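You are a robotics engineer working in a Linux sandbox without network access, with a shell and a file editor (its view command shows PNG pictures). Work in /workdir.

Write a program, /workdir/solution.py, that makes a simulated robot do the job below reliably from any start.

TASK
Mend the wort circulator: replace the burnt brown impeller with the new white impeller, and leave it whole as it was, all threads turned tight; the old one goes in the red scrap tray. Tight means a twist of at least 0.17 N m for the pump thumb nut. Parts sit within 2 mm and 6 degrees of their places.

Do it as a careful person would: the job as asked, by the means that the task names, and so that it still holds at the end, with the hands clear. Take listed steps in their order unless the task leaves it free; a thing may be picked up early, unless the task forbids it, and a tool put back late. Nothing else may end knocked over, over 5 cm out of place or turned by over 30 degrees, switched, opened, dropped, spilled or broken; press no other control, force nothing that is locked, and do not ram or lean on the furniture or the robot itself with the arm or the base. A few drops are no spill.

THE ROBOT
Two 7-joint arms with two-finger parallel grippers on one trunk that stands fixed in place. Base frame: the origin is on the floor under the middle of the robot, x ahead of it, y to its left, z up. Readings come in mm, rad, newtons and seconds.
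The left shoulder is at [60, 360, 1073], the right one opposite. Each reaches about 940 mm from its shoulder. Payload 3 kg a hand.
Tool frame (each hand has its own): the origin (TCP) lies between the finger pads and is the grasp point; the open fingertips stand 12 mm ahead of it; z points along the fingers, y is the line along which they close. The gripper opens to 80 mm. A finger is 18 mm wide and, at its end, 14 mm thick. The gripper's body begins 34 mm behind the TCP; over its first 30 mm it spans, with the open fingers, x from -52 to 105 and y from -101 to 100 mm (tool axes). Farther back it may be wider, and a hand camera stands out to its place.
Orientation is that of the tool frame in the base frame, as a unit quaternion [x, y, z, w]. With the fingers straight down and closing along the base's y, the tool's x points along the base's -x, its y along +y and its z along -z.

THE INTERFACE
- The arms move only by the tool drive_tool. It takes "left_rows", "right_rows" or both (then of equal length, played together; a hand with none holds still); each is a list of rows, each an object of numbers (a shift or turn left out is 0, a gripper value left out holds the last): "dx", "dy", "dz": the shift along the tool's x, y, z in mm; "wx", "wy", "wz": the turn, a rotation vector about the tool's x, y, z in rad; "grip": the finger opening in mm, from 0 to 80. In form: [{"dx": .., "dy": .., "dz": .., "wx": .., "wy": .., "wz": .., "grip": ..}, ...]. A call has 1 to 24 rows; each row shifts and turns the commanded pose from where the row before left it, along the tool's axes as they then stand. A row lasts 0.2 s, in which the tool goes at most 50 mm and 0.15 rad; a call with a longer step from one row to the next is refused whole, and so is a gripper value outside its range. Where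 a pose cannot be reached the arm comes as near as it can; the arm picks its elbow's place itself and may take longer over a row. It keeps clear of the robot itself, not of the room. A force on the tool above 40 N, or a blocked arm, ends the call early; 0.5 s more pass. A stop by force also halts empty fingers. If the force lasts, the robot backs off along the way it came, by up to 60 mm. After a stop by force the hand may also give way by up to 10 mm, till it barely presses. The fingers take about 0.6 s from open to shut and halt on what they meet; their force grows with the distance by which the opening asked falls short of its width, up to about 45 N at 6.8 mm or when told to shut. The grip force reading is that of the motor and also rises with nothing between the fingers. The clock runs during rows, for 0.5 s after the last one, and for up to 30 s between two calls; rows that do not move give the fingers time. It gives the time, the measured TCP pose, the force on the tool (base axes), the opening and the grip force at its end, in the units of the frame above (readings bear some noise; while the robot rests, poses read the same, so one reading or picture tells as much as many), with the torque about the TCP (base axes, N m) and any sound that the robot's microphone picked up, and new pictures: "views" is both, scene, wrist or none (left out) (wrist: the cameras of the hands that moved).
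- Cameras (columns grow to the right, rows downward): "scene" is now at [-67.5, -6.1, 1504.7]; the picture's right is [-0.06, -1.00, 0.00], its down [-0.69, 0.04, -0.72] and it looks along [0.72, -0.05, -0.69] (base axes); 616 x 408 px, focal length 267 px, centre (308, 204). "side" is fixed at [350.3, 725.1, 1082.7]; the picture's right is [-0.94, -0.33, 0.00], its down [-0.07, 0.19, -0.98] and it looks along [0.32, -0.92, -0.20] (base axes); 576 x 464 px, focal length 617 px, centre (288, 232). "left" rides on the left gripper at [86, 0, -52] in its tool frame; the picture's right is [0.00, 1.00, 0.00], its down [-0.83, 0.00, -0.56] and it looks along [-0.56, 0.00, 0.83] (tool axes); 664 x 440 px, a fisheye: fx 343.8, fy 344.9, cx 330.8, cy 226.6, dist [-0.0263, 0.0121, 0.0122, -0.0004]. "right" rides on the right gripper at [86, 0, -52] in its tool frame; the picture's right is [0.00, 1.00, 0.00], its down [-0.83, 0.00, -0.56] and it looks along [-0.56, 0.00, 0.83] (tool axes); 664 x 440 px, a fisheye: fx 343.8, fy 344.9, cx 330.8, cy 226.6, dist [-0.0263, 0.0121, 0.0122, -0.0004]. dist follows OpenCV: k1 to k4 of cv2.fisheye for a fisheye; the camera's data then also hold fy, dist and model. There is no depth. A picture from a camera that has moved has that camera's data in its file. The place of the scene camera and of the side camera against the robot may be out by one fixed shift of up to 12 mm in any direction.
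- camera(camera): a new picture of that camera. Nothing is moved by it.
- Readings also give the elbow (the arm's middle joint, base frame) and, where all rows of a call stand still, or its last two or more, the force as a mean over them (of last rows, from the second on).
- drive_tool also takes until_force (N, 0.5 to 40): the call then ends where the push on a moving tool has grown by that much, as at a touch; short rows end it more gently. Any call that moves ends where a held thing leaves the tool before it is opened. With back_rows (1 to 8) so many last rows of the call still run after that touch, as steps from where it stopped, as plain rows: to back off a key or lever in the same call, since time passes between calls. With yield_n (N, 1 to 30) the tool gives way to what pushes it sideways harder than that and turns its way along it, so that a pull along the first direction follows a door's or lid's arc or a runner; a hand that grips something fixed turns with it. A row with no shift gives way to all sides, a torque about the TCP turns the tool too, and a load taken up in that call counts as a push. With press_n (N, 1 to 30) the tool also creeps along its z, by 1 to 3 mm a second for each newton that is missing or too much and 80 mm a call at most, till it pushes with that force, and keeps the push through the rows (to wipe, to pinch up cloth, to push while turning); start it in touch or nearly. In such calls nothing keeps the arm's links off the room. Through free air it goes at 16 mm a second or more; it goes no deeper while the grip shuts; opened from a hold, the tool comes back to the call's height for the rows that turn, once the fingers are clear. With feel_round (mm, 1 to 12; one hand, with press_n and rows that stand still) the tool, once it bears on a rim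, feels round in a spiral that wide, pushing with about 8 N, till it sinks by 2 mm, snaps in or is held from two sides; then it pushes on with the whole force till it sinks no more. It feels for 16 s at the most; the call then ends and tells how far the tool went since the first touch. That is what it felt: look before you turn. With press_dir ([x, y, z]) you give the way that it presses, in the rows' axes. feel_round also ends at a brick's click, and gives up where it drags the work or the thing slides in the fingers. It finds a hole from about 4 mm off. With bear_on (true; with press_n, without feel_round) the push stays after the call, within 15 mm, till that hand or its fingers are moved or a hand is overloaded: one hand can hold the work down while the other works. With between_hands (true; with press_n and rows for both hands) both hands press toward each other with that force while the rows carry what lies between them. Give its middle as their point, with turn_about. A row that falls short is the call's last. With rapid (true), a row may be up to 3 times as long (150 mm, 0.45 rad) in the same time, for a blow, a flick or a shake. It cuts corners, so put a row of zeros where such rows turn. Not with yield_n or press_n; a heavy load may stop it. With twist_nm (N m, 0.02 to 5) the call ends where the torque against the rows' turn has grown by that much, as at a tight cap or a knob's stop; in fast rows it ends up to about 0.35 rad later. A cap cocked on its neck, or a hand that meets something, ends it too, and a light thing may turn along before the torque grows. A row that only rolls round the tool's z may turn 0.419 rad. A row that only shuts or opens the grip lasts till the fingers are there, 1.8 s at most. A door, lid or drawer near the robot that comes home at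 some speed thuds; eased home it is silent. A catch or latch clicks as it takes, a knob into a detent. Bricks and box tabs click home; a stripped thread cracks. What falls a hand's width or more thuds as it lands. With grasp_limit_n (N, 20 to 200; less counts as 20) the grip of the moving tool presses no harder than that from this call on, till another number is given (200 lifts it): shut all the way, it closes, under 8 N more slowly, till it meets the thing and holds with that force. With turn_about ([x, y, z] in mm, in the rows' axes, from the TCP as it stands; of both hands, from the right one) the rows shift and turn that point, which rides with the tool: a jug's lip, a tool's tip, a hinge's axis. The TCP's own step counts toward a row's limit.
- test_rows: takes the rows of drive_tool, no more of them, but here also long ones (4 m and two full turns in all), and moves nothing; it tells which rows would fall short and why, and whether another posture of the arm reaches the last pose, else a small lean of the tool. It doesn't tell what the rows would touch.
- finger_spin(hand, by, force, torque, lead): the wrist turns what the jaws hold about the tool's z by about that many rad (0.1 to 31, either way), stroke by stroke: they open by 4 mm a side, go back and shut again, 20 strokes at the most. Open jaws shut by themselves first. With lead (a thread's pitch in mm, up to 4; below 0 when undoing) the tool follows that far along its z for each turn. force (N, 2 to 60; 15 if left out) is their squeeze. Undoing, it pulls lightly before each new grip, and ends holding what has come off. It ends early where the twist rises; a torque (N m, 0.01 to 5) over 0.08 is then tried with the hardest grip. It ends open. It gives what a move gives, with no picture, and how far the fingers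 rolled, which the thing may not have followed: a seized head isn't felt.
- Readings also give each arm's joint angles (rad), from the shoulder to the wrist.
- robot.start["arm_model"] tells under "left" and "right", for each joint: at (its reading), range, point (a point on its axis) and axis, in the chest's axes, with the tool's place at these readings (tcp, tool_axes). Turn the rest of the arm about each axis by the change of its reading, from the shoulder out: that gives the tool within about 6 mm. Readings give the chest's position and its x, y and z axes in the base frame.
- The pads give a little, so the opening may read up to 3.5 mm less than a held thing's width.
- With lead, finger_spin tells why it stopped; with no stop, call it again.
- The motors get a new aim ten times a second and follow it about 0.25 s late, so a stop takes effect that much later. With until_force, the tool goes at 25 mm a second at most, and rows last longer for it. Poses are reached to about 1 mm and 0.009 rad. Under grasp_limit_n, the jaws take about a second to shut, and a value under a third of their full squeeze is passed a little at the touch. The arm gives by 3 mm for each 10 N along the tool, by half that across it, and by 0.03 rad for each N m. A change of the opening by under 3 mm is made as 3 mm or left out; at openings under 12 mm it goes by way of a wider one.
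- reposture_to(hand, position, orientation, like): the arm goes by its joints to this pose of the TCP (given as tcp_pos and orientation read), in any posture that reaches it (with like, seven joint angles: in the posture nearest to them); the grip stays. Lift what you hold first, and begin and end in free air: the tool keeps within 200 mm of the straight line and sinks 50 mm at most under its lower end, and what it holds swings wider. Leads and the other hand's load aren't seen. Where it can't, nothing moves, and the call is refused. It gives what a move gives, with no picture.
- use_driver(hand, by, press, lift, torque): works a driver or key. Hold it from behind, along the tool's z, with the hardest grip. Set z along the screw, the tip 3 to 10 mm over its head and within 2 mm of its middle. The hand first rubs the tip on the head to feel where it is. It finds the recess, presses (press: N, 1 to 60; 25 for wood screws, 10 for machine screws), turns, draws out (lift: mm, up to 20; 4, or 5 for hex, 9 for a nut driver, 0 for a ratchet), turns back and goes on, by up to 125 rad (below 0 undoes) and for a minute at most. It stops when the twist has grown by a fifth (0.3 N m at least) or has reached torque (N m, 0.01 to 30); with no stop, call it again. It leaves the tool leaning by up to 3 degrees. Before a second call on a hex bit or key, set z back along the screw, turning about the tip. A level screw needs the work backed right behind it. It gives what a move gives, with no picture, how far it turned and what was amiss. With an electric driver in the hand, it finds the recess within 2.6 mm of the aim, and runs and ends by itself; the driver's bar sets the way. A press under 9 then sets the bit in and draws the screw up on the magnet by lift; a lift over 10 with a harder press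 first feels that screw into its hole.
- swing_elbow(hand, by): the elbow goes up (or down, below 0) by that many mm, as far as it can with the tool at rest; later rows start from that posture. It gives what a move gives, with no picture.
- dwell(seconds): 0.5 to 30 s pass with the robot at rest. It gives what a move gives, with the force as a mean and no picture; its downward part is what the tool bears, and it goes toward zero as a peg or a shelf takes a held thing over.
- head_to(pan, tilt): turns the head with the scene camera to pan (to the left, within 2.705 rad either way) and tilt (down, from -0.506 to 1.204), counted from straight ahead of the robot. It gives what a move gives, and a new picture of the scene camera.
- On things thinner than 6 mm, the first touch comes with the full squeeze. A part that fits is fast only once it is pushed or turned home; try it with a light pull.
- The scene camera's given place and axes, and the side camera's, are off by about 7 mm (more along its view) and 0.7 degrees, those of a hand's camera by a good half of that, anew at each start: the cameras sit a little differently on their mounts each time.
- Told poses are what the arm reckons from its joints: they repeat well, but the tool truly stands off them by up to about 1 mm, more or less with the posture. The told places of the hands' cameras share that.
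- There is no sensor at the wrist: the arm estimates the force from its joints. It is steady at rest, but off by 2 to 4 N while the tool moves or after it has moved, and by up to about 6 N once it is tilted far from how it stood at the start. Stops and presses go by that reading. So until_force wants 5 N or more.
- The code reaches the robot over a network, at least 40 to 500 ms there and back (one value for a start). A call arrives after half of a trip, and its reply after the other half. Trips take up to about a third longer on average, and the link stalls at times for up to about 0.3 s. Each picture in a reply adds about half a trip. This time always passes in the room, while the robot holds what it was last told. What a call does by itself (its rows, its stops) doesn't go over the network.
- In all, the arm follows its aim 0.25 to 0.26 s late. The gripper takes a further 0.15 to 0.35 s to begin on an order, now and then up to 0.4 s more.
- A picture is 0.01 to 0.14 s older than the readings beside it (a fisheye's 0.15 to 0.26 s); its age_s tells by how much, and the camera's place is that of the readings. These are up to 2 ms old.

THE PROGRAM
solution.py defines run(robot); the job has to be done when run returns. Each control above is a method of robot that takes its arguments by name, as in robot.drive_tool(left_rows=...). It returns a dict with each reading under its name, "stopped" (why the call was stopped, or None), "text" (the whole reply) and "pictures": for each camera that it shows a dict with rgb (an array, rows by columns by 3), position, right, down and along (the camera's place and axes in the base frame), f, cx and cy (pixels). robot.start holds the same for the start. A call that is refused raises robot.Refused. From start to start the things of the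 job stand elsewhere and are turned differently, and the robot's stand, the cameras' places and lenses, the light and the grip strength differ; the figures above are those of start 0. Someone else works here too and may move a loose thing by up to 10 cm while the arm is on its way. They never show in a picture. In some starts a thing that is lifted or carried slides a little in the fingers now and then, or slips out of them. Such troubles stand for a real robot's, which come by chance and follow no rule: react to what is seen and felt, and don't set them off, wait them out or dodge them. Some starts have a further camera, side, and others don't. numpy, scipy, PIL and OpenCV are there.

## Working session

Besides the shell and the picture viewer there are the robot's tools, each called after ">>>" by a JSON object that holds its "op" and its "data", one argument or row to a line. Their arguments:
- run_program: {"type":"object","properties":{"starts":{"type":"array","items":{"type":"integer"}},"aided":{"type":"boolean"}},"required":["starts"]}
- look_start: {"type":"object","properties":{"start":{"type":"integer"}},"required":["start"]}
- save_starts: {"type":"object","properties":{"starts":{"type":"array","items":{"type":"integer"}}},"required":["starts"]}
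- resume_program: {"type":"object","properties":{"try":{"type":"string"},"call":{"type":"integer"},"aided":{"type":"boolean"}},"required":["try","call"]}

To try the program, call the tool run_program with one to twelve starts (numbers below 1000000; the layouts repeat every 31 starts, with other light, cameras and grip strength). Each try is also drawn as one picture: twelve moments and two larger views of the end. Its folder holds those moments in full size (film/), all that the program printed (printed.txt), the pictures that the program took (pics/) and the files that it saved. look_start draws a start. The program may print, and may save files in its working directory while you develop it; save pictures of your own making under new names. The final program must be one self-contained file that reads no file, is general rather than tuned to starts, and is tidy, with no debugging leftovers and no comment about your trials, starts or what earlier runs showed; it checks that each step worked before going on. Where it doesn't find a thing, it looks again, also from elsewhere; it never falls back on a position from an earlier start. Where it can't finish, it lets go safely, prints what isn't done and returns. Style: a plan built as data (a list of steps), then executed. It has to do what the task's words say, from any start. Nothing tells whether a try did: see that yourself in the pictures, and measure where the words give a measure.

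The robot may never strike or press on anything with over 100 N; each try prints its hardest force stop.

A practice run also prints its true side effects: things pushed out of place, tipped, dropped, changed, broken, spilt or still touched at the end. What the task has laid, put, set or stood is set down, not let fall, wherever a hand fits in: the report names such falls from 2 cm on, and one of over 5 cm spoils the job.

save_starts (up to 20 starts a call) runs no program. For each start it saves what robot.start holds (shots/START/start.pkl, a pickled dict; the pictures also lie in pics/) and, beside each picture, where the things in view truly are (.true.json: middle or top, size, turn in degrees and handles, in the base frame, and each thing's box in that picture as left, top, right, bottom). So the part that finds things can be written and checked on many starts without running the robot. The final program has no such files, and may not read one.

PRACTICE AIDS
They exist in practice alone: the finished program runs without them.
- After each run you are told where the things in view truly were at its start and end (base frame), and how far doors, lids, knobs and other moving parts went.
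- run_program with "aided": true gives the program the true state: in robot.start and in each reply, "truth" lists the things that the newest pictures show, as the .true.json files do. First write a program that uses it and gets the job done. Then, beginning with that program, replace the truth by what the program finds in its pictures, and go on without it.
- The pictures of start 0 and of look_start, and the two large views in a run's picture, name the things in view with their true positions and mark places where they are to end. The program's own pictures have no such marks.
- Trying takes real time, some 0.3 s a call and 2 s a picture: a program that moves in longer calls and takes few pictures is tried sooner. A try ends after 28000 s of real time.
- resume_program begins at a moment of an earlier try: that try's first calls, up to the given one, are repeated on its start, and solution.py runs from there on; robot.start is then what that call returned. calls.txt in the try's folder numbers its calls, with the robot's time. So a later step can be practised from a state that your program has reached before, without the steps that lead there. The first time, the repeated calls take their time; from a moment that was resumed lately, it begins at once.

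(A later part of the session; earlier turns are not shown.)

```bash
cd /workdir; ls; wc -l src/*.py dev/*.py; cat src/10_geometry.py src/20_things.py
```

```text
dev
pics
runs
shots
solution.py
src
start0
  228 src/10_geometry.py
  117 src/20_things.py
  289 src/30_vision.py
   23 dev/cam.py
   71 dev/dims.py
   18 dev/dl.py
   19 dev/e1.py
   55 dev/e10.py
   38 dev/e11.py
   17 dev/e12.py
   24 dev/e13.py
   17 dev/e2.py
   16 dev/e3.py
   15 dev/e4.py
   28 dev/e5.py
   26 dev/e6.py
   18 dev/e7.py
   16 dev/e8.py
   11 dev/e9.py
   10 dev/eng0.py
   21 dev/fit1.py
   25 dev/fit2.py
   25 dev/fit3.py
   36 dev/fit4.py
   10 dev/mont.py
    8 dev/p.py
   10 dev/summ.py
    6 dev/t.py
   12 dev/t1.py
   15 dev/v.py
   70 dev/xlib.py
 1294 total
"""Mends the wort circulator: nuts and head off, impeller changed, head and nuts on again.

Lengths are in mm and angles in rad. A pose is a 4 x 4 matrix, in the base frame unless said
otherwise. Parts are found by fitting the edges of simple solid models to the hand cameras' pictures.
"""
import functools
import itertools
import math

import cv2
import numpy as np
from scipy.spatial.transform import Rotation


class Trouble(Exception):
    """A step cannot be finished."""


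class Mishap(Trouble):
    """Something went wrong that another attempt may put right."""


# ---------------------------------------------------------------- geometry

def shift(x=0.0, y=0.0, z=0.0):
    pose = np.eye(4)
    pose[:3, 3] = x, y, z
    return pose


def turn(x=0.0, y=0.0, z=0.0):
    """The pose that turns by this rotation vector."""
    pose = np.eye(4)
    pose[:3, :3] = cv2.Rodrigues(np.array([x, y, z], float))[0]
    return pose


def nudge(six):
    return shift(*six[:3]) @ turn(*six[3:])


def about(point, change):
    """The same change, with its turn made about a point."""
    return shift(*point) @ change @ shift(*-np.asarray(point))


def inverse(pose):
    back = np.eye(4)
    back[:3, :3] = pose[:3, :3].T
    back[:3, 3] = -pose[:3, :3].T @ pose[:3, 3]
    return back


def moved(pose, points):
    return np.asarray(points, float) @ pose[:3, :3].T + pose[:3, 3]


def rotation_between(a, b):
    """The rotation vector, in the axes of pose a, that turns it into pose b."""
    return Rotation.from_matrix(a[:3, :3].T @ b[:3, :3]).as_rotvec()


def gap(a, b):
    return float(np.linalg.norm(a[:3, 3] - b[:3, 3]))


def flat_gap(a, b):
    return float(np.linalg.norm(a[:2, 3] - b[:2, 3]))


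def yaw_of(pose):
    return math.atan2(pose[1, 0], pose[0, 0])


def tilt_of(pose):
    return math.acos(np.clip(pose[2, 2], -1, 1))


def wrapped(angle):
    return (angle + math.pi) % (2 * math.pi) - math.pi


# ---------------------------------------------------------------- solids and their edges

EDGE_STEP = 1.5
SKIN = 0.35


def spaced(low, high, step):
    return np.linspace(low, high, math.ceil((high - low) / step) + 1)


def line_samples(a, b):
    a, b = np.array(a, float), np.array(b, float)
    length = np.linalg.norm(b - a)
    count = max(1, int(length / EDGE_STEP))
    points = a + np.outer((np.arange(count) + 0.5) / count, b - a)
    return np.hstack([points, np.tile((b - a) / length, (count, 1))])


def circle_samples(radius, z):
    count = max(16, int(2 * math.pi * radius / EDGE_STEP))
    angle = (np.arange(count) + 0.5) * 2 * math.pi / count
    cos, sin = np.cos(angle), np.sin(angle)
    return np.column_stack([radius * cos, radius * sin, np.full(count, z), -sin, cos, np.zeros(count)])


def span(start, ray, low, high):
    """The stretch of each ray, as multiples of it, that lies between two bounds."""
    ray = np.where(np.abs(ray) < 1e-9, 1e-9, ray)
    a, b = (low - start) / ray, (high - start) / ray
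    return np.minimum(a, b), np.maximum(a, b)


def box_hides(points, eye, low, high):
    near, far = span(points, eye - points, low, high)
    return np.maximum(near.max(1), 0) < np.minimum(far.min(1), 1)


def box_distance(points, low, high):
    out = np.maximum(low - points, points - high)
    return np.linalg.norm(np.maximum(out, 0), axis=1) + np.minimum(out.max(1), 0)


class Rod:
    """A cylinder along the z of its place.

    `shows` names the edges to look for (foot, top, sides), `stops` what it is in the way of.
    """

    def __init__(self, radius, foot, top, shows='foot top sides', place=np.eye(4), stops='hand eye'):
        self.radius, self.foot, self.top = radius, foot, top
        self.shows, self.place, self.stops = shows, place, stops
        self.rims = [circle_samples(radius, z) for name, z in (('foot', foot), ('top', top)) if name in shows]

    def edges(self, eye):
        away = math.hypot(eye[0], eye[1])
        if 'sides' not in self.shows or away <= self.radius:
            return self.rims
        angles = math.atan2(eye[1], eye[0]) + np.array([-1, 1]) * math.acos(self.radius / away)
        return self.rims + [line_samples((x, y, self.foot), (x, y, self.top))
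                            for x, y in self.radius * np.column_stack([np.cos(angles), np.sin(angles)])]

    def hides(self, points, eye):
        ray = eye - points
        a = (ray[:, :2] ** 2).sum(1) + 1e-9
        b = (ray[:, :2] * points[:, :2]).sum(1)
        square = b * b - a * ((points[:, :2] ** 2).sum(1) - (self.radius - SKIN) ** 2)
        root = np.sqrt(np.maximum(square, 0))
        near, far = span(points[:, 2], ray[:, 2], self.foot + SKIN, self.top - SKIN)
        near, far = np.maximum(near, (-b - root) / a), np.minimum(far, (-b + root) / a)
        return (square > 0) & (np.maximum(near, 0) < np.minimum(far, 1))

    def surface(self):
        angles = np.linspace(0, 2 * math.pi, 24 if self.radius > 15 else 8, endpoint=False)
        rim = self.radius * np.column_stack([np.cos(angles), np.sin(angles)])
        return np.array([(*spot, z) for z in spaced(self.foot, self.top, max(16, self.radius)) for spot in rim])

    def distance(self, points):
        out = np.hypot(points[:, 0], points[:, 1]) - self.radius
        up = np.maximum(self.foot - points[:, 2], points[:, 2] - self.top)
        return np.hypot(np.maximum(out, 0), np.maximum(up, 0)) + np.minimum(np.maximum(out, up), 0)


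class Slab:
    """A box in the axes of its place. Its edges to look for are its outline and those of its top."""

    def __init__(self, xs, ys, zs, shows='outline top', place=np.eye(4), stops='hand eye'):
        self.bounds = np.sort(np.array([xs, ys, zs], float), axis=1)
        self.low, self.high = self.bounds.T
        self.shows, self.place, self.stops, self.lines = shows, place, stops, []
        for axes in itertools.combinations(range(3), 2) if shows else ():
            for ends in itertools.product((0, 1), repeat=2):
                start, stop = self.low.copy(), self.high.copy()
                start[list(axes)] = stop[list(axes)] = self.bounds[axes, ends]
                self.lines.append((list(zip(axes, ends)), line_samples(start, stop)))

    def edges(self, eye):
        facing = np.column_stack([eye < self.low, eye > self.high])
        return [line for faces, line in self.lines
                if facing[faces[0]] != facing[faces[1]] or ('top' in self.shows and (2, 1) in faces)]

    def hides(self, points, eye):
        return box_hides(points, eye, self.low + SKIN, self.high - SKIN)

    def surface(self):
        grid = np.array(list(itertools.product(*(spaced(*bound, 12) for bound in self.bounds))))
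        return grid[self.distance(grid) > -0.01]

    def distance(self, points):
        return box_distance(points, self.low, self.high)


def ring(radius, z, place=np.eye(4)):
    """A circle drawn on a face, such as the mouth of a hole."""
    return Rod(radius, z, z, 'top', place, stops='')


class Shape:
    """A thing made of rods and slabs. All points and eyes are given in its own axes."""

    def __init__(self, *pieces):
        self.pieces = [(piece, inverse(piece.place)) for piece in pieces]
        self.solids = [(piece, back) for piece, back in self.pieces if 'hand' in piece.stops]
        points = np.vstack([moved(piece.place, piece.surface()) for piece, _ in self.solids])
        self.low, self.high = points.min(0), points.max(0)
        self.points = points[self.distance(points) > -1]

    def outline(self, eye):
        """Points and directions of the edges that can be seen from the eye."""
        found = np.vstack([np.hstack([moved(piece.place, edge[:, :3]), edge[:, 3:] @ piece.place[:3, :3].T])
                           for piece, back in self.pieces for edge in piece.edges(moved(back, eye))])
        return found[~self.hides(found[:, :3], eye)]

    def hides(self, points, eye):
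        hidden = box_hides(points, eye, self.low, self.high)
        if hidden.any():
            hidden[hidden] = np.any([piece.hides(moved(back, points[hidden]), moved(back, eye))
                                     for piece, back in self.pieces if 'eye' in piece.stops], axis=0)
        return hidden

    def distance(self, points):
        """How far the points are from the shape: exact up to 30 mm, a lower bound beyond."""
        far = box_distance(points, self.low, self.high)
        near = far < 30
        if near.any():
            far[near] = np.min([piece.distance(moved(back, points[near])) for piece, back in self.solids], axis=0)
        return far


# ---------------------------------------------------------------- the things
# Each has its origin in the middle of its foot. The pump's outlet points along -x.

STUD_Y = 52.0
DECK = 66.0
NUT_SEAT = 72.0
THREAD_LENGTH = 6.0
TRAY_FLOOR = 4.0


def pump_pieces():
    return [Slab((-50, 50), (-55, 55), (0, 3.5), 'outline'),
            Slab((-12, 12), (-77, 77), (0, 3), 'outline'),
            Rod(40.7, 0, 34.2, 'top'),
            Rod(35.5, 34.2, DECK, 'foot sides'),
            Slab((-12.4, 12.4), (-64.8, 64.8), (56.7, DECK - 0.5), 'outline'),
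            ring(30.2, DECK + 0.4), ring(32.8, DECK + 0.4),
            *(Rod(3, DECK - 1, 91, 'sides', shift(y=y)) for y in (-STUD_Y, STUD_Y))]


def head_pieces(place=np.eye(4)):
    outlet = place @ shift(z=10.6) @ turn(y=-math.pi / 2)
    return [Rod(36, 0, 18.8, place=place),
            Slab((-13, 13), (-64.8, 64.8), (0, 5.8), place=place),
            *(ring(3.8, 5.8, place @ shift(y=y)) for y in (-STUD_Y, STUD_Y)),
            Rod(15.5, 0, 24, '', place),
            Rod(13.5, 18.8, 52, 'top sides', place), ring(9.7, 52, place),
            Rod(7, 30, 63.8, 'top sides', outlet), ring(4, 63.8, outlet)]


def nut_pieces(place=np.eye(4)):
    return [Rod(11.6, 5, 16, place=place), Rod(8, 0, 5.5, 'foot', place), ring(3.2, 16, place), ring(3.2, 0, place)]


@functools.lru_cache(None)
def hand_shape(opening, whole=False):
    """The gripper in the tool's axes: what hides things from its camera, or the whole of it."""
    tip = 12 if whole else 10
    pieces = [Slab((-32, 32), (-101, 101), (-46, -34), '')]
    for side in (turn(), turn(z=math.pi)):
        pad = side @ shift(y=opening / 2)
        pieces += [Slab((-9, 9), (0, 14), (-9, tip), '', pad),
                   Slab((-10, 10), (-9, 1), (-38, 0), '', pad @ shift(y=14, z=-1) @ turn(x=0.62))]
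    if whole:
        pieces += [Slab((-52, -32), (-45, 45), (-55, -44), ''), Slab((32, 85), (-22, 22), (-49, -38), ''),
                   Slab((85, 106), (-22, 22), (-96, -52), ''), Rod(58, -230, -100, ''),
                   Slab((-32, 32), (-101, 101), (-100, -99), '')]
    return Shape(*pieces)


PUMP = Shape(*pump_pieces())
HEAD = Shape(*head_pieces())
NUT = Shape(*nut_pieces())
WHOLE_PUMP = Shape(*pump_pieces(), *head_pieces(shift(z=DECK)),
                   *nut_pieces(shift(0, STUD_Y, NUT_SEAT)), *nut_pieces(shift(0, -STUD_Y, NUT_SEAT)))
IMPELLER = Shape(Rod(16, 0, 31.5, 'foot sides'), Rod(26.8, 31.5, 33.5), Rod(25.5, 33.5, 40.6, '', stops='hand'),
                 Rod(8, 33.5, 56, 'top sides'), ring(3.5, 56))
TRAY = Shape(Slab((-54, 54), (-64, 64), (0, 29), 'outline', stops=''),
             Slab((-52, 52), (-62, 62), (0, TRAY_FLOOR), ''),
             *(Slab((-53, 53), (side * 60, side * 64), (0, 29), '') for side in (-1, 1)),
             *(Slab((side * 50, side * 54), (-63, 63), (0, 29), '') for side in (-1, 1)))

# Bounds on green over red and on blue over red, with the picture's own cast taken out.
TINTS = {'yellow': ((0.65, 1.1), (0.0, 0.58)), 'brown': ((0.5, 0.95), (0.3, 0.84)),
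         'red': ((0.0, 0.55), (0.0, 0.55)), 'plain': ((0.87, 1.35), (0.8, 1.4))}


class Thing:
    """A loose thing, and where it is believed to be.

    middle: height of its middle on its axis. tilts: the tilts in degrees at which it can lie.
    holds: (height on its axis, width) where the fingers can take it. period: the turn about its
    axis after which it looks the same, or 0 if it is round. seat: its pose on the pump.
    entry: how far above its seat it first meets the pump.
    """

    def __init__(self, name, shape, tint, middle, tilts=(0,), holds=(), period=0.0, seat=None, entry=0.0):
        self.name, self.shape, self.tint, self.middle = name, shape, tint, np.array([0, 0, middle], float)
        self.tilts, self.holds, self.period, self.seat, self.entry = tilts, holds, period, seat, entry
        self.core = self.middle + 0.7 * (shape.points[::len(shape.points) // 20] - self.middle)
        self.pose = None

    def place(self):
        return moved(self.pose, self.middle)

    def resting(self, tilt):
        """Its pose when it lies at this tilt on the plane z = 0, with its middle over the origin."""
        pose = turn(y=math.radians(tilt)) @ shift(*-self.middle)
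        return shift(z=-moved(pose, self.shape.points)[:, 2].min()) @ pose

    def rests(self, tilts=None):
        """The ways in which it can lie on a plane, in steps of turn."""
        found = []
        for tilt in self.tilts if tilts is None else tilts:
            period = 2 * math.pi if tilt % 180 else self.period
            step = 7 / self.shape.high[:2].max()
            found += [turn(z=yaw) @ self.resting(tilt) for yaw in np.arange(0, period or step, step)]
        return found


def thumb_nut(name, y):
    return Thing(name, NUT, 'yellow', 10.5, (0, 54, 90, 180), ((15, 23.2), (18, 23.2)),
                 seat=shift(0, y, NUT_SEAT), entry=19)


def impeller(name, tint):
    return Thing(name, IMPELLER, tint, 32, (0, 72, 139, 180), ((57, 16), (12, 32)), seat=shift(z=36), entry=33)


def all_things():
    things = [thumb_nut('right nut', -STUD_Y), thumb_nut('left nut', STUD_Y),
              Thing('head', HEAD, 'plain', 5, holds=((42, 27),), period=2 * math.pi, seat=shift(z=DECK), entry=25),
              impeller('old impeller', 'brown'), impeller('new impeller', 'plain'),
              Thing('tray', TRAY, 'red', 2, period=math.pi)]
    return {thing.name: thing for thing in things}
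```

```bash
cd /workdir; cat src/30_vision.py
```

```text
# ---------------------------------------------------------------- pictures

class View:
    """One picture of a hand camera, with its edge maps and the hand's state when it was taken."""

    def __init__(self, picture, tool, opening, mount):
        self.tool, self.camera, self.fingers = tool, tool @ mount, hand_shape(round(opening))
        self.focus = np.array([picture['f'], picture['fy']], float)
        self.centre = np.array([picture['cx'], picture['cy']], float)
        self.bend = [*picture['dist'][::-1], 1]
        rgb = np.asarray(picture['rgb'], np.float32)
        self.size = np.array(rgb.shape[1::-1])
        smooth = cv2.GaussianBlur(rgb, (0, 0), 0.7)
        light = np.sqrt(cv2.GaussianBlur(rgb.mean(2), (0, 0), 4) + 10)[..., None]
        across, down = self.slopes = [cv2.Sobel(smooth, cv2.CV_32F, *order) / light for order in ((1, 0), (0, 1))]
        power = (across ** 2 + down ** 2).sum(2)
        self.grain = max(math.sqrt(np.percentile(power, 30)), 0.3)
        self.bearing = np.dstack([(across ** 2 - down ** 2).sum(2), 2 * (across * down).sum(2)])
        self.bearing /= (power + (3 * self.grain) ** 2)[..., None]
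        colour = cv2.GaussianBlur(rgb, (0, 0), 1.2) + 1
        ratios = colour[..., 1:] / colour[..., :1]
        greyish = (np.abs(np.log(ratios)) < 0.4).all(2) & (colour[..., 1] > 40)
        self.ratios = ratios / (np.median(ratios[greyish], axis=0) if greyish.any() else 1)
        self.maps = {}

    def tinted(self, tint):
        if tint not in self.maps:
            low, high = np.array(TINTS[tint]).T
            self.maps[tint] = ((self.ratios > low) & (self.ratios < high)).all(2).astype(np.float32)
        return self.maps[tint]

    def bearings(self, blur):
        """The directions of the edges as doubled angles, spread over so many pixels."""
        blur = round(2 * min(max(blur, 0.5), 6)) / 2
        if blur not in self.maps:
            self.maps[blur] = cv2.GaussianBlur(self.bearing, (0, 0), blur) * math.hypot(1, blur / 1.5)
        return self.maps[blur]

    def project(self, points):
        """Pixels of points given in the camera's axes."""
        aside = np.hypot(points[..., 0], points[..., 1]) + 1e-9
        angle = np.arctan2(aside, points[..., 2])
        reach = angle * np.polyval(self.bend, np.minimum(angle, 1.3) ** 2)
        return points[..., :2] * (reach / aside)[..., None] * self.focus + self.centre

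    def pixels(self, points):
        return self.project(moved(inverse(self.camera), points))

    def rays(self, pixels):
        """Directions in the base frame along which these pixels look."""
        flat = (np.asarray(pixels, float) - self.centre) / self.focus
        angle = reach = np.hypot(flat[..., 0], flat[..., 1]) + 1e-9
        for _ in range(6):
            angle = reach / np.polyval(self.bend, np.minimum(angle, 1.3) ** 2)
        rays = np.concatenate([flat * (np.sin(angle) / reach)[..., None], np.cos(angle)[..., None]], -1)
        return rays @ self.camera[:3, :3].T

    def inside(self, pixels, margin=6):
        within = ((pixels >= margin) & (pixels < self.size - margin)).all(-1)
        return within & (np.linalg.norm((pixels - self.centre) / self.focus, axis=-1) < 1.07)

    def shows(self, points, others=()):
        """Which of these points lie in the picture with neither the hand nor other things before them."""
        seen = self.inside(self.pixels(points))
        for shape, pose in [(self.fingers, self.tool), *others]:
            back = inverse(pose)
            seen &= ~shape.hides(moved(back, points), moved(back, self.camera[:3, 3]))
        return seen

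    def outline(self, shape, pose, others=()):
        """The shape's visible edge points in its own axes, with their pixels and edge normals."""
        edges = shape.outline(moved(inverse(pose), self.camera[:3, 3]))
        edges = edges[self.shows(moved(pose, edges[:, :3]), others)]
        pixels = self.pixels(moved(pose, edges[:, :3]))
        along = self.pixels(moved(pose, edges[:, :3] + 0.1 * edges[:, 3:])) - pixels
        along /= np.linalg.norm(along, axis=1, keepdims=True) + 1e-9
        return edges[:, :3], pixels, along[:, ::-1] * (1, -1)

    def nearest_edges(self, pixels, normals, reach):
        """How far along each normal the likeliest edge lies, and how clear it is (0 to 1)."""
        steps = np.arange(-2 * reach - 1, 2 * reach + 1.01, 0.5)
        tangents = normals[:, ::-1] * (1, -1)
        spots = pixels[:, None] + steps[None, :, None] * normals[:, None]
        slopes = [sum(sample(slope, spots + side * tangents[:, None]) for side in (-1.2, 0, 1.2)) / 3
                  for slope in self.slopes]
        across, along = (np.linalg.norm(slopes[0] * way[:, None, :1] + slopes[1] * way[:, None, 1:], axis=2)
                         for way in (normals, tangents))
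        before, here, after = across[:, :-2], across[:, 1:-1], across[:, 2:]
        strength = np.maximum(here - 1.5 * along[:, 1:-1], 0) ** 2
        clear = strength / (strength + (2.5 * self.grain) ** 2) * ((here >= before) & (here > after))
        liking = clear * here ** 0.3 * np.exp(-0.5 * (steps[1:-1] / reach) ** 2)
        best = np.arange(len(pixels)), liking.argmax(1)
        curve = np.minimum(before[best] - 2 * here[best] + after[best], -1e-6)
        offset = steps[1:-1][best[1]] + 0.25 * np.clip((before[best] - after[best]) / curve, -1, 1)
        return offset, clear[best]

    def agreement(self, shape, pose, others=()):
        """The share of the shape's outline that the picture shows, and how many points were tried."""
        _, pixels, normals = self.outline(shape, pose, others)
        if len(pixels) < 12:
            return 0.0, len(pixels)
        offset, clear = self.nearest_edges(pixels, normals, 1.0)
        return float(np.mean(clear * np.exp(-0.5 * offset ** 2))), len(pixels)


def sample(image, spots):
    return cv2.remap(image, spots.astype(np.float32), None, cv2.INTER_LINEAR, borderMode=cv2.BORDER_REPLICATE)


def fit(sights, arrange, spread, reaches=(4, 3, 2, 1.5, 1, 1), others=()):
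    """Fits shapes' outlines to the edges in the pictures.

    sights lists (view, shape). arrange(values) gives, for each sight, the camera's pose and the
    shape's pose. The values start at 0 and are expected to lie within their spread.
    """
    spread = np.asarray(spread, float)
    values = np.zeros(len(spread))
    for reach in reaches:
        matches = []
        for (view, shape), (camera, pose) in zip(sights, arrange(values)):
            points, pixels, normals = view.outline(shape, view.camera @ inverse(camera) @ pose, others)
            offset, clear = view.nearest_edges(pixels, normals, reach) if len(points) else (np.zeros(0),) * 2
            matches.append((view, points, normals, (pixels * normals).sum(1) + offset, clear))

        def misses(trial):
            return np.concatenate([
                (view.project(moved(inverse(camera) @ pose, points)) * normals).sum(1) - target
                for (view, points, normals, target, _), (camera, pose) in zip(matches, arrange(trial))])

        clear = np.concatenate([match[4] for match in matches])
        miss = misses(values)
        slope = np.column_stack([(misses(values + step) - miss) * 1e3 for step in np.diag(spread) / 1e3])
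        change = np.zeros(len(spread))
        for _ in range(5):
            weight = clear / (1 + ((miss + slope @ change) / (0.6 * reach)) ** 2)
            weighed = slope.T * weight
            change = -np.linalg.solve(weighed @ slope + np.eye(len(spread)), weighed @ miss + values / spread)
        values = values + change * spread
    return values


def refine(views, shape, pose, axes, spread, others=(), reaches=(4, 3, 2, 1.5, 1, 1)):
    """The pose near the given one that fits best. spread: how far it may shift along and turn about the axes."""
    def nudged(values):
        return axes @ nudge(values) @ inverse(axes) @ pose

    sights = [(view, shape) for view in views]
    return nudged(fit(sights, lambda values: [(view.camera, nudged(values)) for view in views],
                      spread, reaches, others))


def likeness(views, thing, pose, others):
    """How well the pictures bear out the thing at this pose, from 0 to 1."""
    shares, counts = np.array([view.agreement(thing.shape, pose, others) for view in views]).T
    core = moved(pose, thing.core)
    tints = np.concatenate([sample(view.tinted(thing.tint), view.pixels(core)[None])[0][view.shows(core, others)]
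                            for view in views])
    if len(tints) < 4 or tints.mean() < 0.5:
        return 0.0
    return float(shares @ counts / (counts.sum() + 6))


TILE = 48.0
TILE_STEP = 3.0
TILE_SHIFTS = np.array([(x, y, 0) for x, y in itertools.product(np.arange(-22.5, 23, TILE_STEP), repeat=2)])


def sweep(views, thing, pose, others):
    """Slides the thing over a level tile round the pose. Gives the best score and the pose that has it."""
    core = moved(pose, thing.core)
    views = [view for view in views if view.shows(core).mean() > 0.3]
    tint = np.max([np.zeros(len(TILE_SHIFTS))] + [
        sample(view.tinted(thing.tint), view.pixels(core + TILE_SHIFTS[:, None])).mean(1) for view in views], axis=0)
    shifts = TILE_SHIFTS[tint > 0.45]
    if not len(shifts):
        return 0.0, pose
    total, weight = np.zeros(len(shifts)), 0.5
    for view in views:
        points, _, normals = view.outline(thing.shape, pose, others)
        if len(points) < 20:
            continue
        keep = slice(None, None, len(points) // 70 + 1)
        (across, down), points = normals[keep].T, moved(pose, points[keep])
        bearings = view.bearings(0.4 * TILE_STEP * view.focus[0] / gap(view.camera, pose))
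        found = sample(bearings, view.pixels(points + shifts[:, None]))
        total += (found[..., 0] * (across ** 2 - down ** 2) + found[..., 1] * 2 * across * down).mean(1)
        weight += 1
    return total.max() / weight, shift(*shifts[total.argmax()]) @ pose


def settle_on(views, thing, pose, others):
    """Fits a thing that rests on something near the pose. Gives its likeness and its pose."""
    level = abs(pose[2, 2]) > 0.99
    spread = (4, 4, 0.15, 0.002, 0.002, 0.1) if level else (4, 4, 1, 0.03, 0.03, 0.15)
    pose = refine(views, thing.shape, pose, shift(*moved(pose, thing.middle)), spread, others)
    buried = any(shape.distance(moved(inverse(place) @ pose, thing.core)).mean() < 0 for shape, place in others)
    return (0.0 if buried else likeness(views, thing, pose, others)), pose


def search(views, thing, poses, others):
    """Looks for the thing in the tiles round these poses. Gives the best likeness and its pose."""
    swept = sorted((sweep(views, thing, pose, others) for pose in poses), key=lambda found: -found[0])
    fitted = [settle_on(views, thing, pose, others) for score, pose in swept[:8] if score > 0.08]
    return max(fitted, key=lambda found: found[0], default=(0.0, None))


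def pump_in(view):
    """Finds the whole pump by its pair of brass nuts. Gives the agreement and the pump's pose."""
    _, _, stats, middles = cv2.connectedComponentsWithStats(view.tinted('yellow').astype(np.uint8))
    blobs = [(ray / -ray[2], area) for ray, area in zip(view.rays(middles[1:]), stats[1:, cv2.CC_STAT_AREA])
             if area > 40 and ray[2] < -0.3]
    best = 0.0, None
    for (a, area_a), (b, area_b) in itertools.combinations(blobs, 2):
        depth = 2 * STUD_Y / (np.linalg.norm(a - b) + 1e-9)
        sizes = [area / (math.pi * (12 * view.focus[0] / (depth * np.linalg.norm(ray))) ** 2)
                 for ray, area in ((a, area_a), (b, area_b))]
        if not (100 < depth < 550 and 0.25 < min(sizes) and 0.6 < max(sizes) < 1.8):
            continue
        middle = view.camera[:3, 3] + depth * (a + b) / 2 - (0, 0, NUT_SEAT + 11)
        ahead = np.array([(a - b)[1], (b - a)[0]])
        ahead *= np.sign(ahead @ middle[:2])
        pose = shift(*middle) @ turn(z=math.atan2(ahead[1], ahead[0]))
        pose = refine([view], WHOLE_PUMP, pose, pose @ shift(z=NUT_SEAT), (10, 10, 15, 0.01, 0.01, 0.1),
                      reaches=(8, 6, 4, 3, 2, 2, 1.5, 1, 1))
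        share, count = view.agreement(WHOLE_PUMP, pose)
        if count > 500 and share > best[0]:
            best = share, shift(*pose[:3, 3]) @ turn(z=yaw_of(pose))
    return best


class Table:
    """A map of the table round the pump: its front edge, and where things stand that have no model."""

    CELL = 4.0
    XS, YS = np.arange(-280, 320, CELL), np.arange(-500, 440, CELL)

    def __init__(self, pump, views, known):
        self.pump, self.back, self.z = pump, inverse(pump), pump[2, 3]
        xs, ys = np.meshgrid(self.XS, self.YS, indexing='ij')
        cells = moved(pump, np.dstack([xs, ys, 0 * xs]))
        flat = cells.reshape(-1, 3)
        covered = np.min([shape.distance(moved(inverse(pose), flat + (0, 0, 15))) for shape, pose in known], axis=0)
        seeds = (covered > 22) & (covered < 30)
        top = covered < 22
        for view in views:
            top |= self.bare_in(view, flat, seeds, known)
        top = cv2.morphologyEx(top.reshape(xs.shape).astype(np.uint8), cv2.MORPH_CLOSE, np.ones((3, 3))) > 0
        before = np.cumsum(top, axis=0) == 0
        before[:, ~top.any(0)] = True
        clutter = ~top & ~before
        self.to_edge = self.distances(~before)
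        self.to_clutter = self.distances(~clutter) - self.distances(clutter)
        self.to_top = self.distances(~top)
        self.spots = cells[::5, ::5][((self.to_edge > 30) & (self.to_clutter > 25))[::5, ::5]]

    @staticmethod
    def bare_in(view, cells, seeds, known):
        """Which cells the picture shows as one plain surface with the ground round the known things."""
        edges = np.linalg.norm(view.bearings(1), axis=2) > 0.45
        plain = (~edges & (view.tinted('plain') > 0)).astype(np.uint8)
        _, regions = cv2.connectedComponents(cv2.morphologyEx(plain, cv2.MORPH_OPEN, np.ones((7, 7))), connectivity=4)
        seen = view.shows(cells, known)
        columns, rows = np.clip(view.pixels(cells).round().astype(int), 0, view.size - 1).T
        region = np.where(seen, regions[rows, columns], 0)
        votes = np.bincount(region[seeds], minlength=regions.max() + 1)
        votes[0] = 0
        return (votes > max(20, 0.15 * votes.max()))[region]

    def distances(self, mask):
        return self.CELL * cv2.distanceTransform(mask.astype(np.uint8), cv2.DIST_L2, 5)

    def look_up(self, chart, points):
        index = np.rint((moved(self.back, points)[..., :2] - (self.XS[0], self.YS[0])) / self.CELL).astype(int)
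        index = np.clip(index, 0, np.array(chart.shape) - 1)
        return chart[index[..., 0], index[..., 1]]

    def clearance(self, points):
        """Room between points and the clutter, which is taken to rise steeply from its border."""
        away = self.look_up(self.to_clutter, points)
        return np.maximum(away, 0.45 * (points[..., 2] - self.z - np.minimum(35 - 2 * away, 250)))

    def tiles(self, point, radius):
        """Middles of search tiles on the table within a radius of a point."""
        steps = TILE * np.arange(-math.ceil(radius / TILE), math.ceil(radius / TILE) + 1)
        spots = np.array([(point[0] + x, point[1] + y, self.z) for x in steps for y in steps
                          if math.hypot(x, y) < radius + TILE / 2])
        return spots[self.look_up(self.to_top, spots) < TILE]
```

```bash
cd /workdir; cat dev/dl.py dev/t1.py; cat dev/xlib.py
```

```text
# dev loader on the real sources
import sys, pickle, glob, re, json, time
for _f in sorted(glob.glob('/workdir/src/*.py')): exec(compile(open(_f).read(),_f,'exec'))
np.set_printoptions(precision=2, suppress=True, linewidth=170)
def load(f): return pickle.load(open(f,'rb'))
def tcp(s,h):
    T=np.eye(4); T[:3,:3]=Rotation.from_quat(s[h+'_orientation']).as_matrix(); T[:3,3]=s[h+'_tcp_pos']; return T
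def campose(p):
    T=np.eye(4); T[:3,:3]=np.array([p['right'],p['down'],p['along']]).T; T[:3,3]=p['position']; return T
def view(f):
    s=load(f); h=s['cam']; v=View(s['pic'],tcp(s,h),s[h+'_opening'],inverse(tcp(s,h))@campose(s['pic'])); v.rgb=np.asarray(s['pic']['rgb'],np.float32); v.snap=s; v.name=f; return v
MT=load('/workdir/dev/mounts.pkl')
def cview(f):
    v=view(f); v.start=int(re.search(r'start(\d+)',f).group(1)); v.pump=MT[v.start][1]
    if v.snap['cam']=='right': v.camera=v.tool@MT[v.start][0]
    return v
def tr(v,name): return [t for t in v.snap['truth'] if name in t['name'] and 'centre' in t]
_s=open('/workdir/dev/dims.py').read(); exec(_s[_s.index('def draw('):_s.index('D=dict(')])
exec(open('/workdir/dev/dl.py').read())
for st in range(40):
    s=load('shots/%d/start.pkl'%st); T=[]
    for f in glob.glob('shots/%d/pics/*.true.json'%st):
        j=json.load(open(f)); T+=j if isinstance(j,list) else j.get('things',j)
    n=np.unique(np.array([t.get('centre') or t.get('middle') for t in T if 'nut' in t['name']]),axis=0)
    out=[]; t0=time.time()
    for h in ('right','left'):
        v=View(s['pictures'][h],tcp(s,h),80,inverse(tcp(s,h))@campose(s['pictures'][h]))
        a,P=pump_in(v)
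        out.append('%.2f %s'%(a,None if P is None else (np.round(P[:3,3]-n.mean(0)+[0,0,80]) if len(n)==2 else np.round(P[:3,3]),round(np.degrees(yaw_of(P))))))
    print(st,*out,'%.1fs'%(time.time()-t0),sep=' | ')
import numpy as np, cv2, pickle, math, json
from scipy.spatial.transform import Rotation as Rot
np.set_printoptions(precision=2, suppress=True, linewidth=160)
def down(yaw=0.0):
    return Rot.from_euler('z', yaw).as_matrix() @ np.diag([-1., 1, -1])
class X:
    def __init__(s, robot):
        s.r = robot; s.last = robot.start; s.n = 0; s.cmd = {h: s.pose(h) for h in ('left','right')}
    def pose(s, h):
        return np.array(s.last[h+'_tcp_pos'], float), Rot.from_quat(s.last[h+'_orientation']).as_matrix()
    def call(s, name, show=True, **k):
        r = getattr(s.r, name)(**k)
        if 'left_tcp_pos' in r or 'right_tcp_pos' in r:
            s.last = {**s.last, **r}
        for h in ('left','right'):
            if k.get(h+'_rows'):
                p, R = s.cmd[h]
                for w in k[h+'_rows']:
                    p = p + R @ [w.get('d'+a,0) for a in 'xyz']; R = R @ Rot.from_rotvec([w.get('w'+a,0) for a in 'xyz']).as_matrix()
                s.cmd[h] = (p, R)
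                if r['stopped'] or 'press_n' in k or 'yield_n' in k: s.cmd[h] = s.pose(h)
            elif k.get('hand') == h: s.cmd[h] = s.pose(h)
        if show: print('>>', name, {a: b for a, b in k.items() if 'rows' not in a}, '\n', r['text'])
        return r
    def brief(s, h, tag=''):
        r = s.last; p, R = s.pose(h)
        e = Rot.from_matrix(R @ down().T).as_euler('xyz', degrees=True)
        print(tag, 't=%.1f' % r['clock'], h, p, e, 'F', r[h+'_contact_force'], 'T', r[h+'_ft_torque'], 'open', r[h+'_opening'], r[h+'_finger_force'], (r["stopped"] or "")[:30], *[l for l in r['text'].split('\n') if 'sound' in l or 'hear' in l])
    def rows(s, h, p1, R1=None, step=40., turn=0.13, grip=None, n=None):
        p, R = s.cmd[h]
        R1 = R if R1 is None else R1
        p1 = np.array(p1, float)
        w = Rot.from_matrix(R.T @ R1).as_rotvec()
        n = n or max(1, int(np.ceil(max(np.linalg.norm(p1-p)/step, np.linalg.norm(w)/turn))))
        out = []
        for i in range(n):
            Ri = R @ Rot.from_rotvec(w*i/n).as_matrix()
            d = Ri.T @ (p1-p)/n
            row = dict(zip(('dx','dy','dz','wx','wy','wz'), map(float, (*d, *(w/n)))))
            if grip is not None: row['grip'] = grip
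            out.append(row)
        return out
    def go(s, h, p1, R1=None, step=40., turn=0.13, grip=None, n=None, tag='go', show=False, **k):
        rows = s.rows(h, p1, R1, step, turn, grip, n)
        while rows:
            r = s.call('drive_tool', show=show, **{h+'_rows': rows[:24]}, **k)
            rows = rows[24:]
            if r['stopped']: break
        if not r['stopped'] and not k and np.linalg.norm(s.pose(h)[0]-p1) > 1.2 and tag != 'redo':
            s.brief(h, 'off'); Rw = s.cmd[h][1]; s.cmd[h] = s.pose(h)
            return s.go(h, p1, Rw, tag='redo')
        s.brief(h, tag)
        return r
    def do(s, h, rows, tag='do', show=False, **k):
        r = s.call('drive_tool', show=show, **{h+'_rows': rows}, **k)
        s.brief(h, tag)
        return r
    def snap(s, cam, tag=''):
        r = s.r.camera(camera=cam)
        pic = r['pictures'][cam]
        rec = dict(pic=pic, tag=tag, cam=cam, truth=r.get('truth'), **{k: v for k, v in s.last.items() if k.startswith(('left', 'right'))})
        pickle.dump(rec, open('snap_%03d_%s.pkl' % (s.n, tag), 'wb')); s.n += 1
        return r
    def truth(s, r, name):
        return [t for t in r['truth'] if t['name'] == name and 'centre' in t]
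    def tr(s, name, near=None):
        ts = [t for t in s.last['truth'] if name in t['name'] and 'centre' in t]
        if near is not None: ts = sorted(ts, key=lambda t: np.linalg.norm(np.array(t['centre'][:2])-near[:2]))[:1]
        for t in ts: print('     truth', t['name'], t['centre'], t['yaw'], t['tilt'], t['foot_top_z'])
        return ts
```

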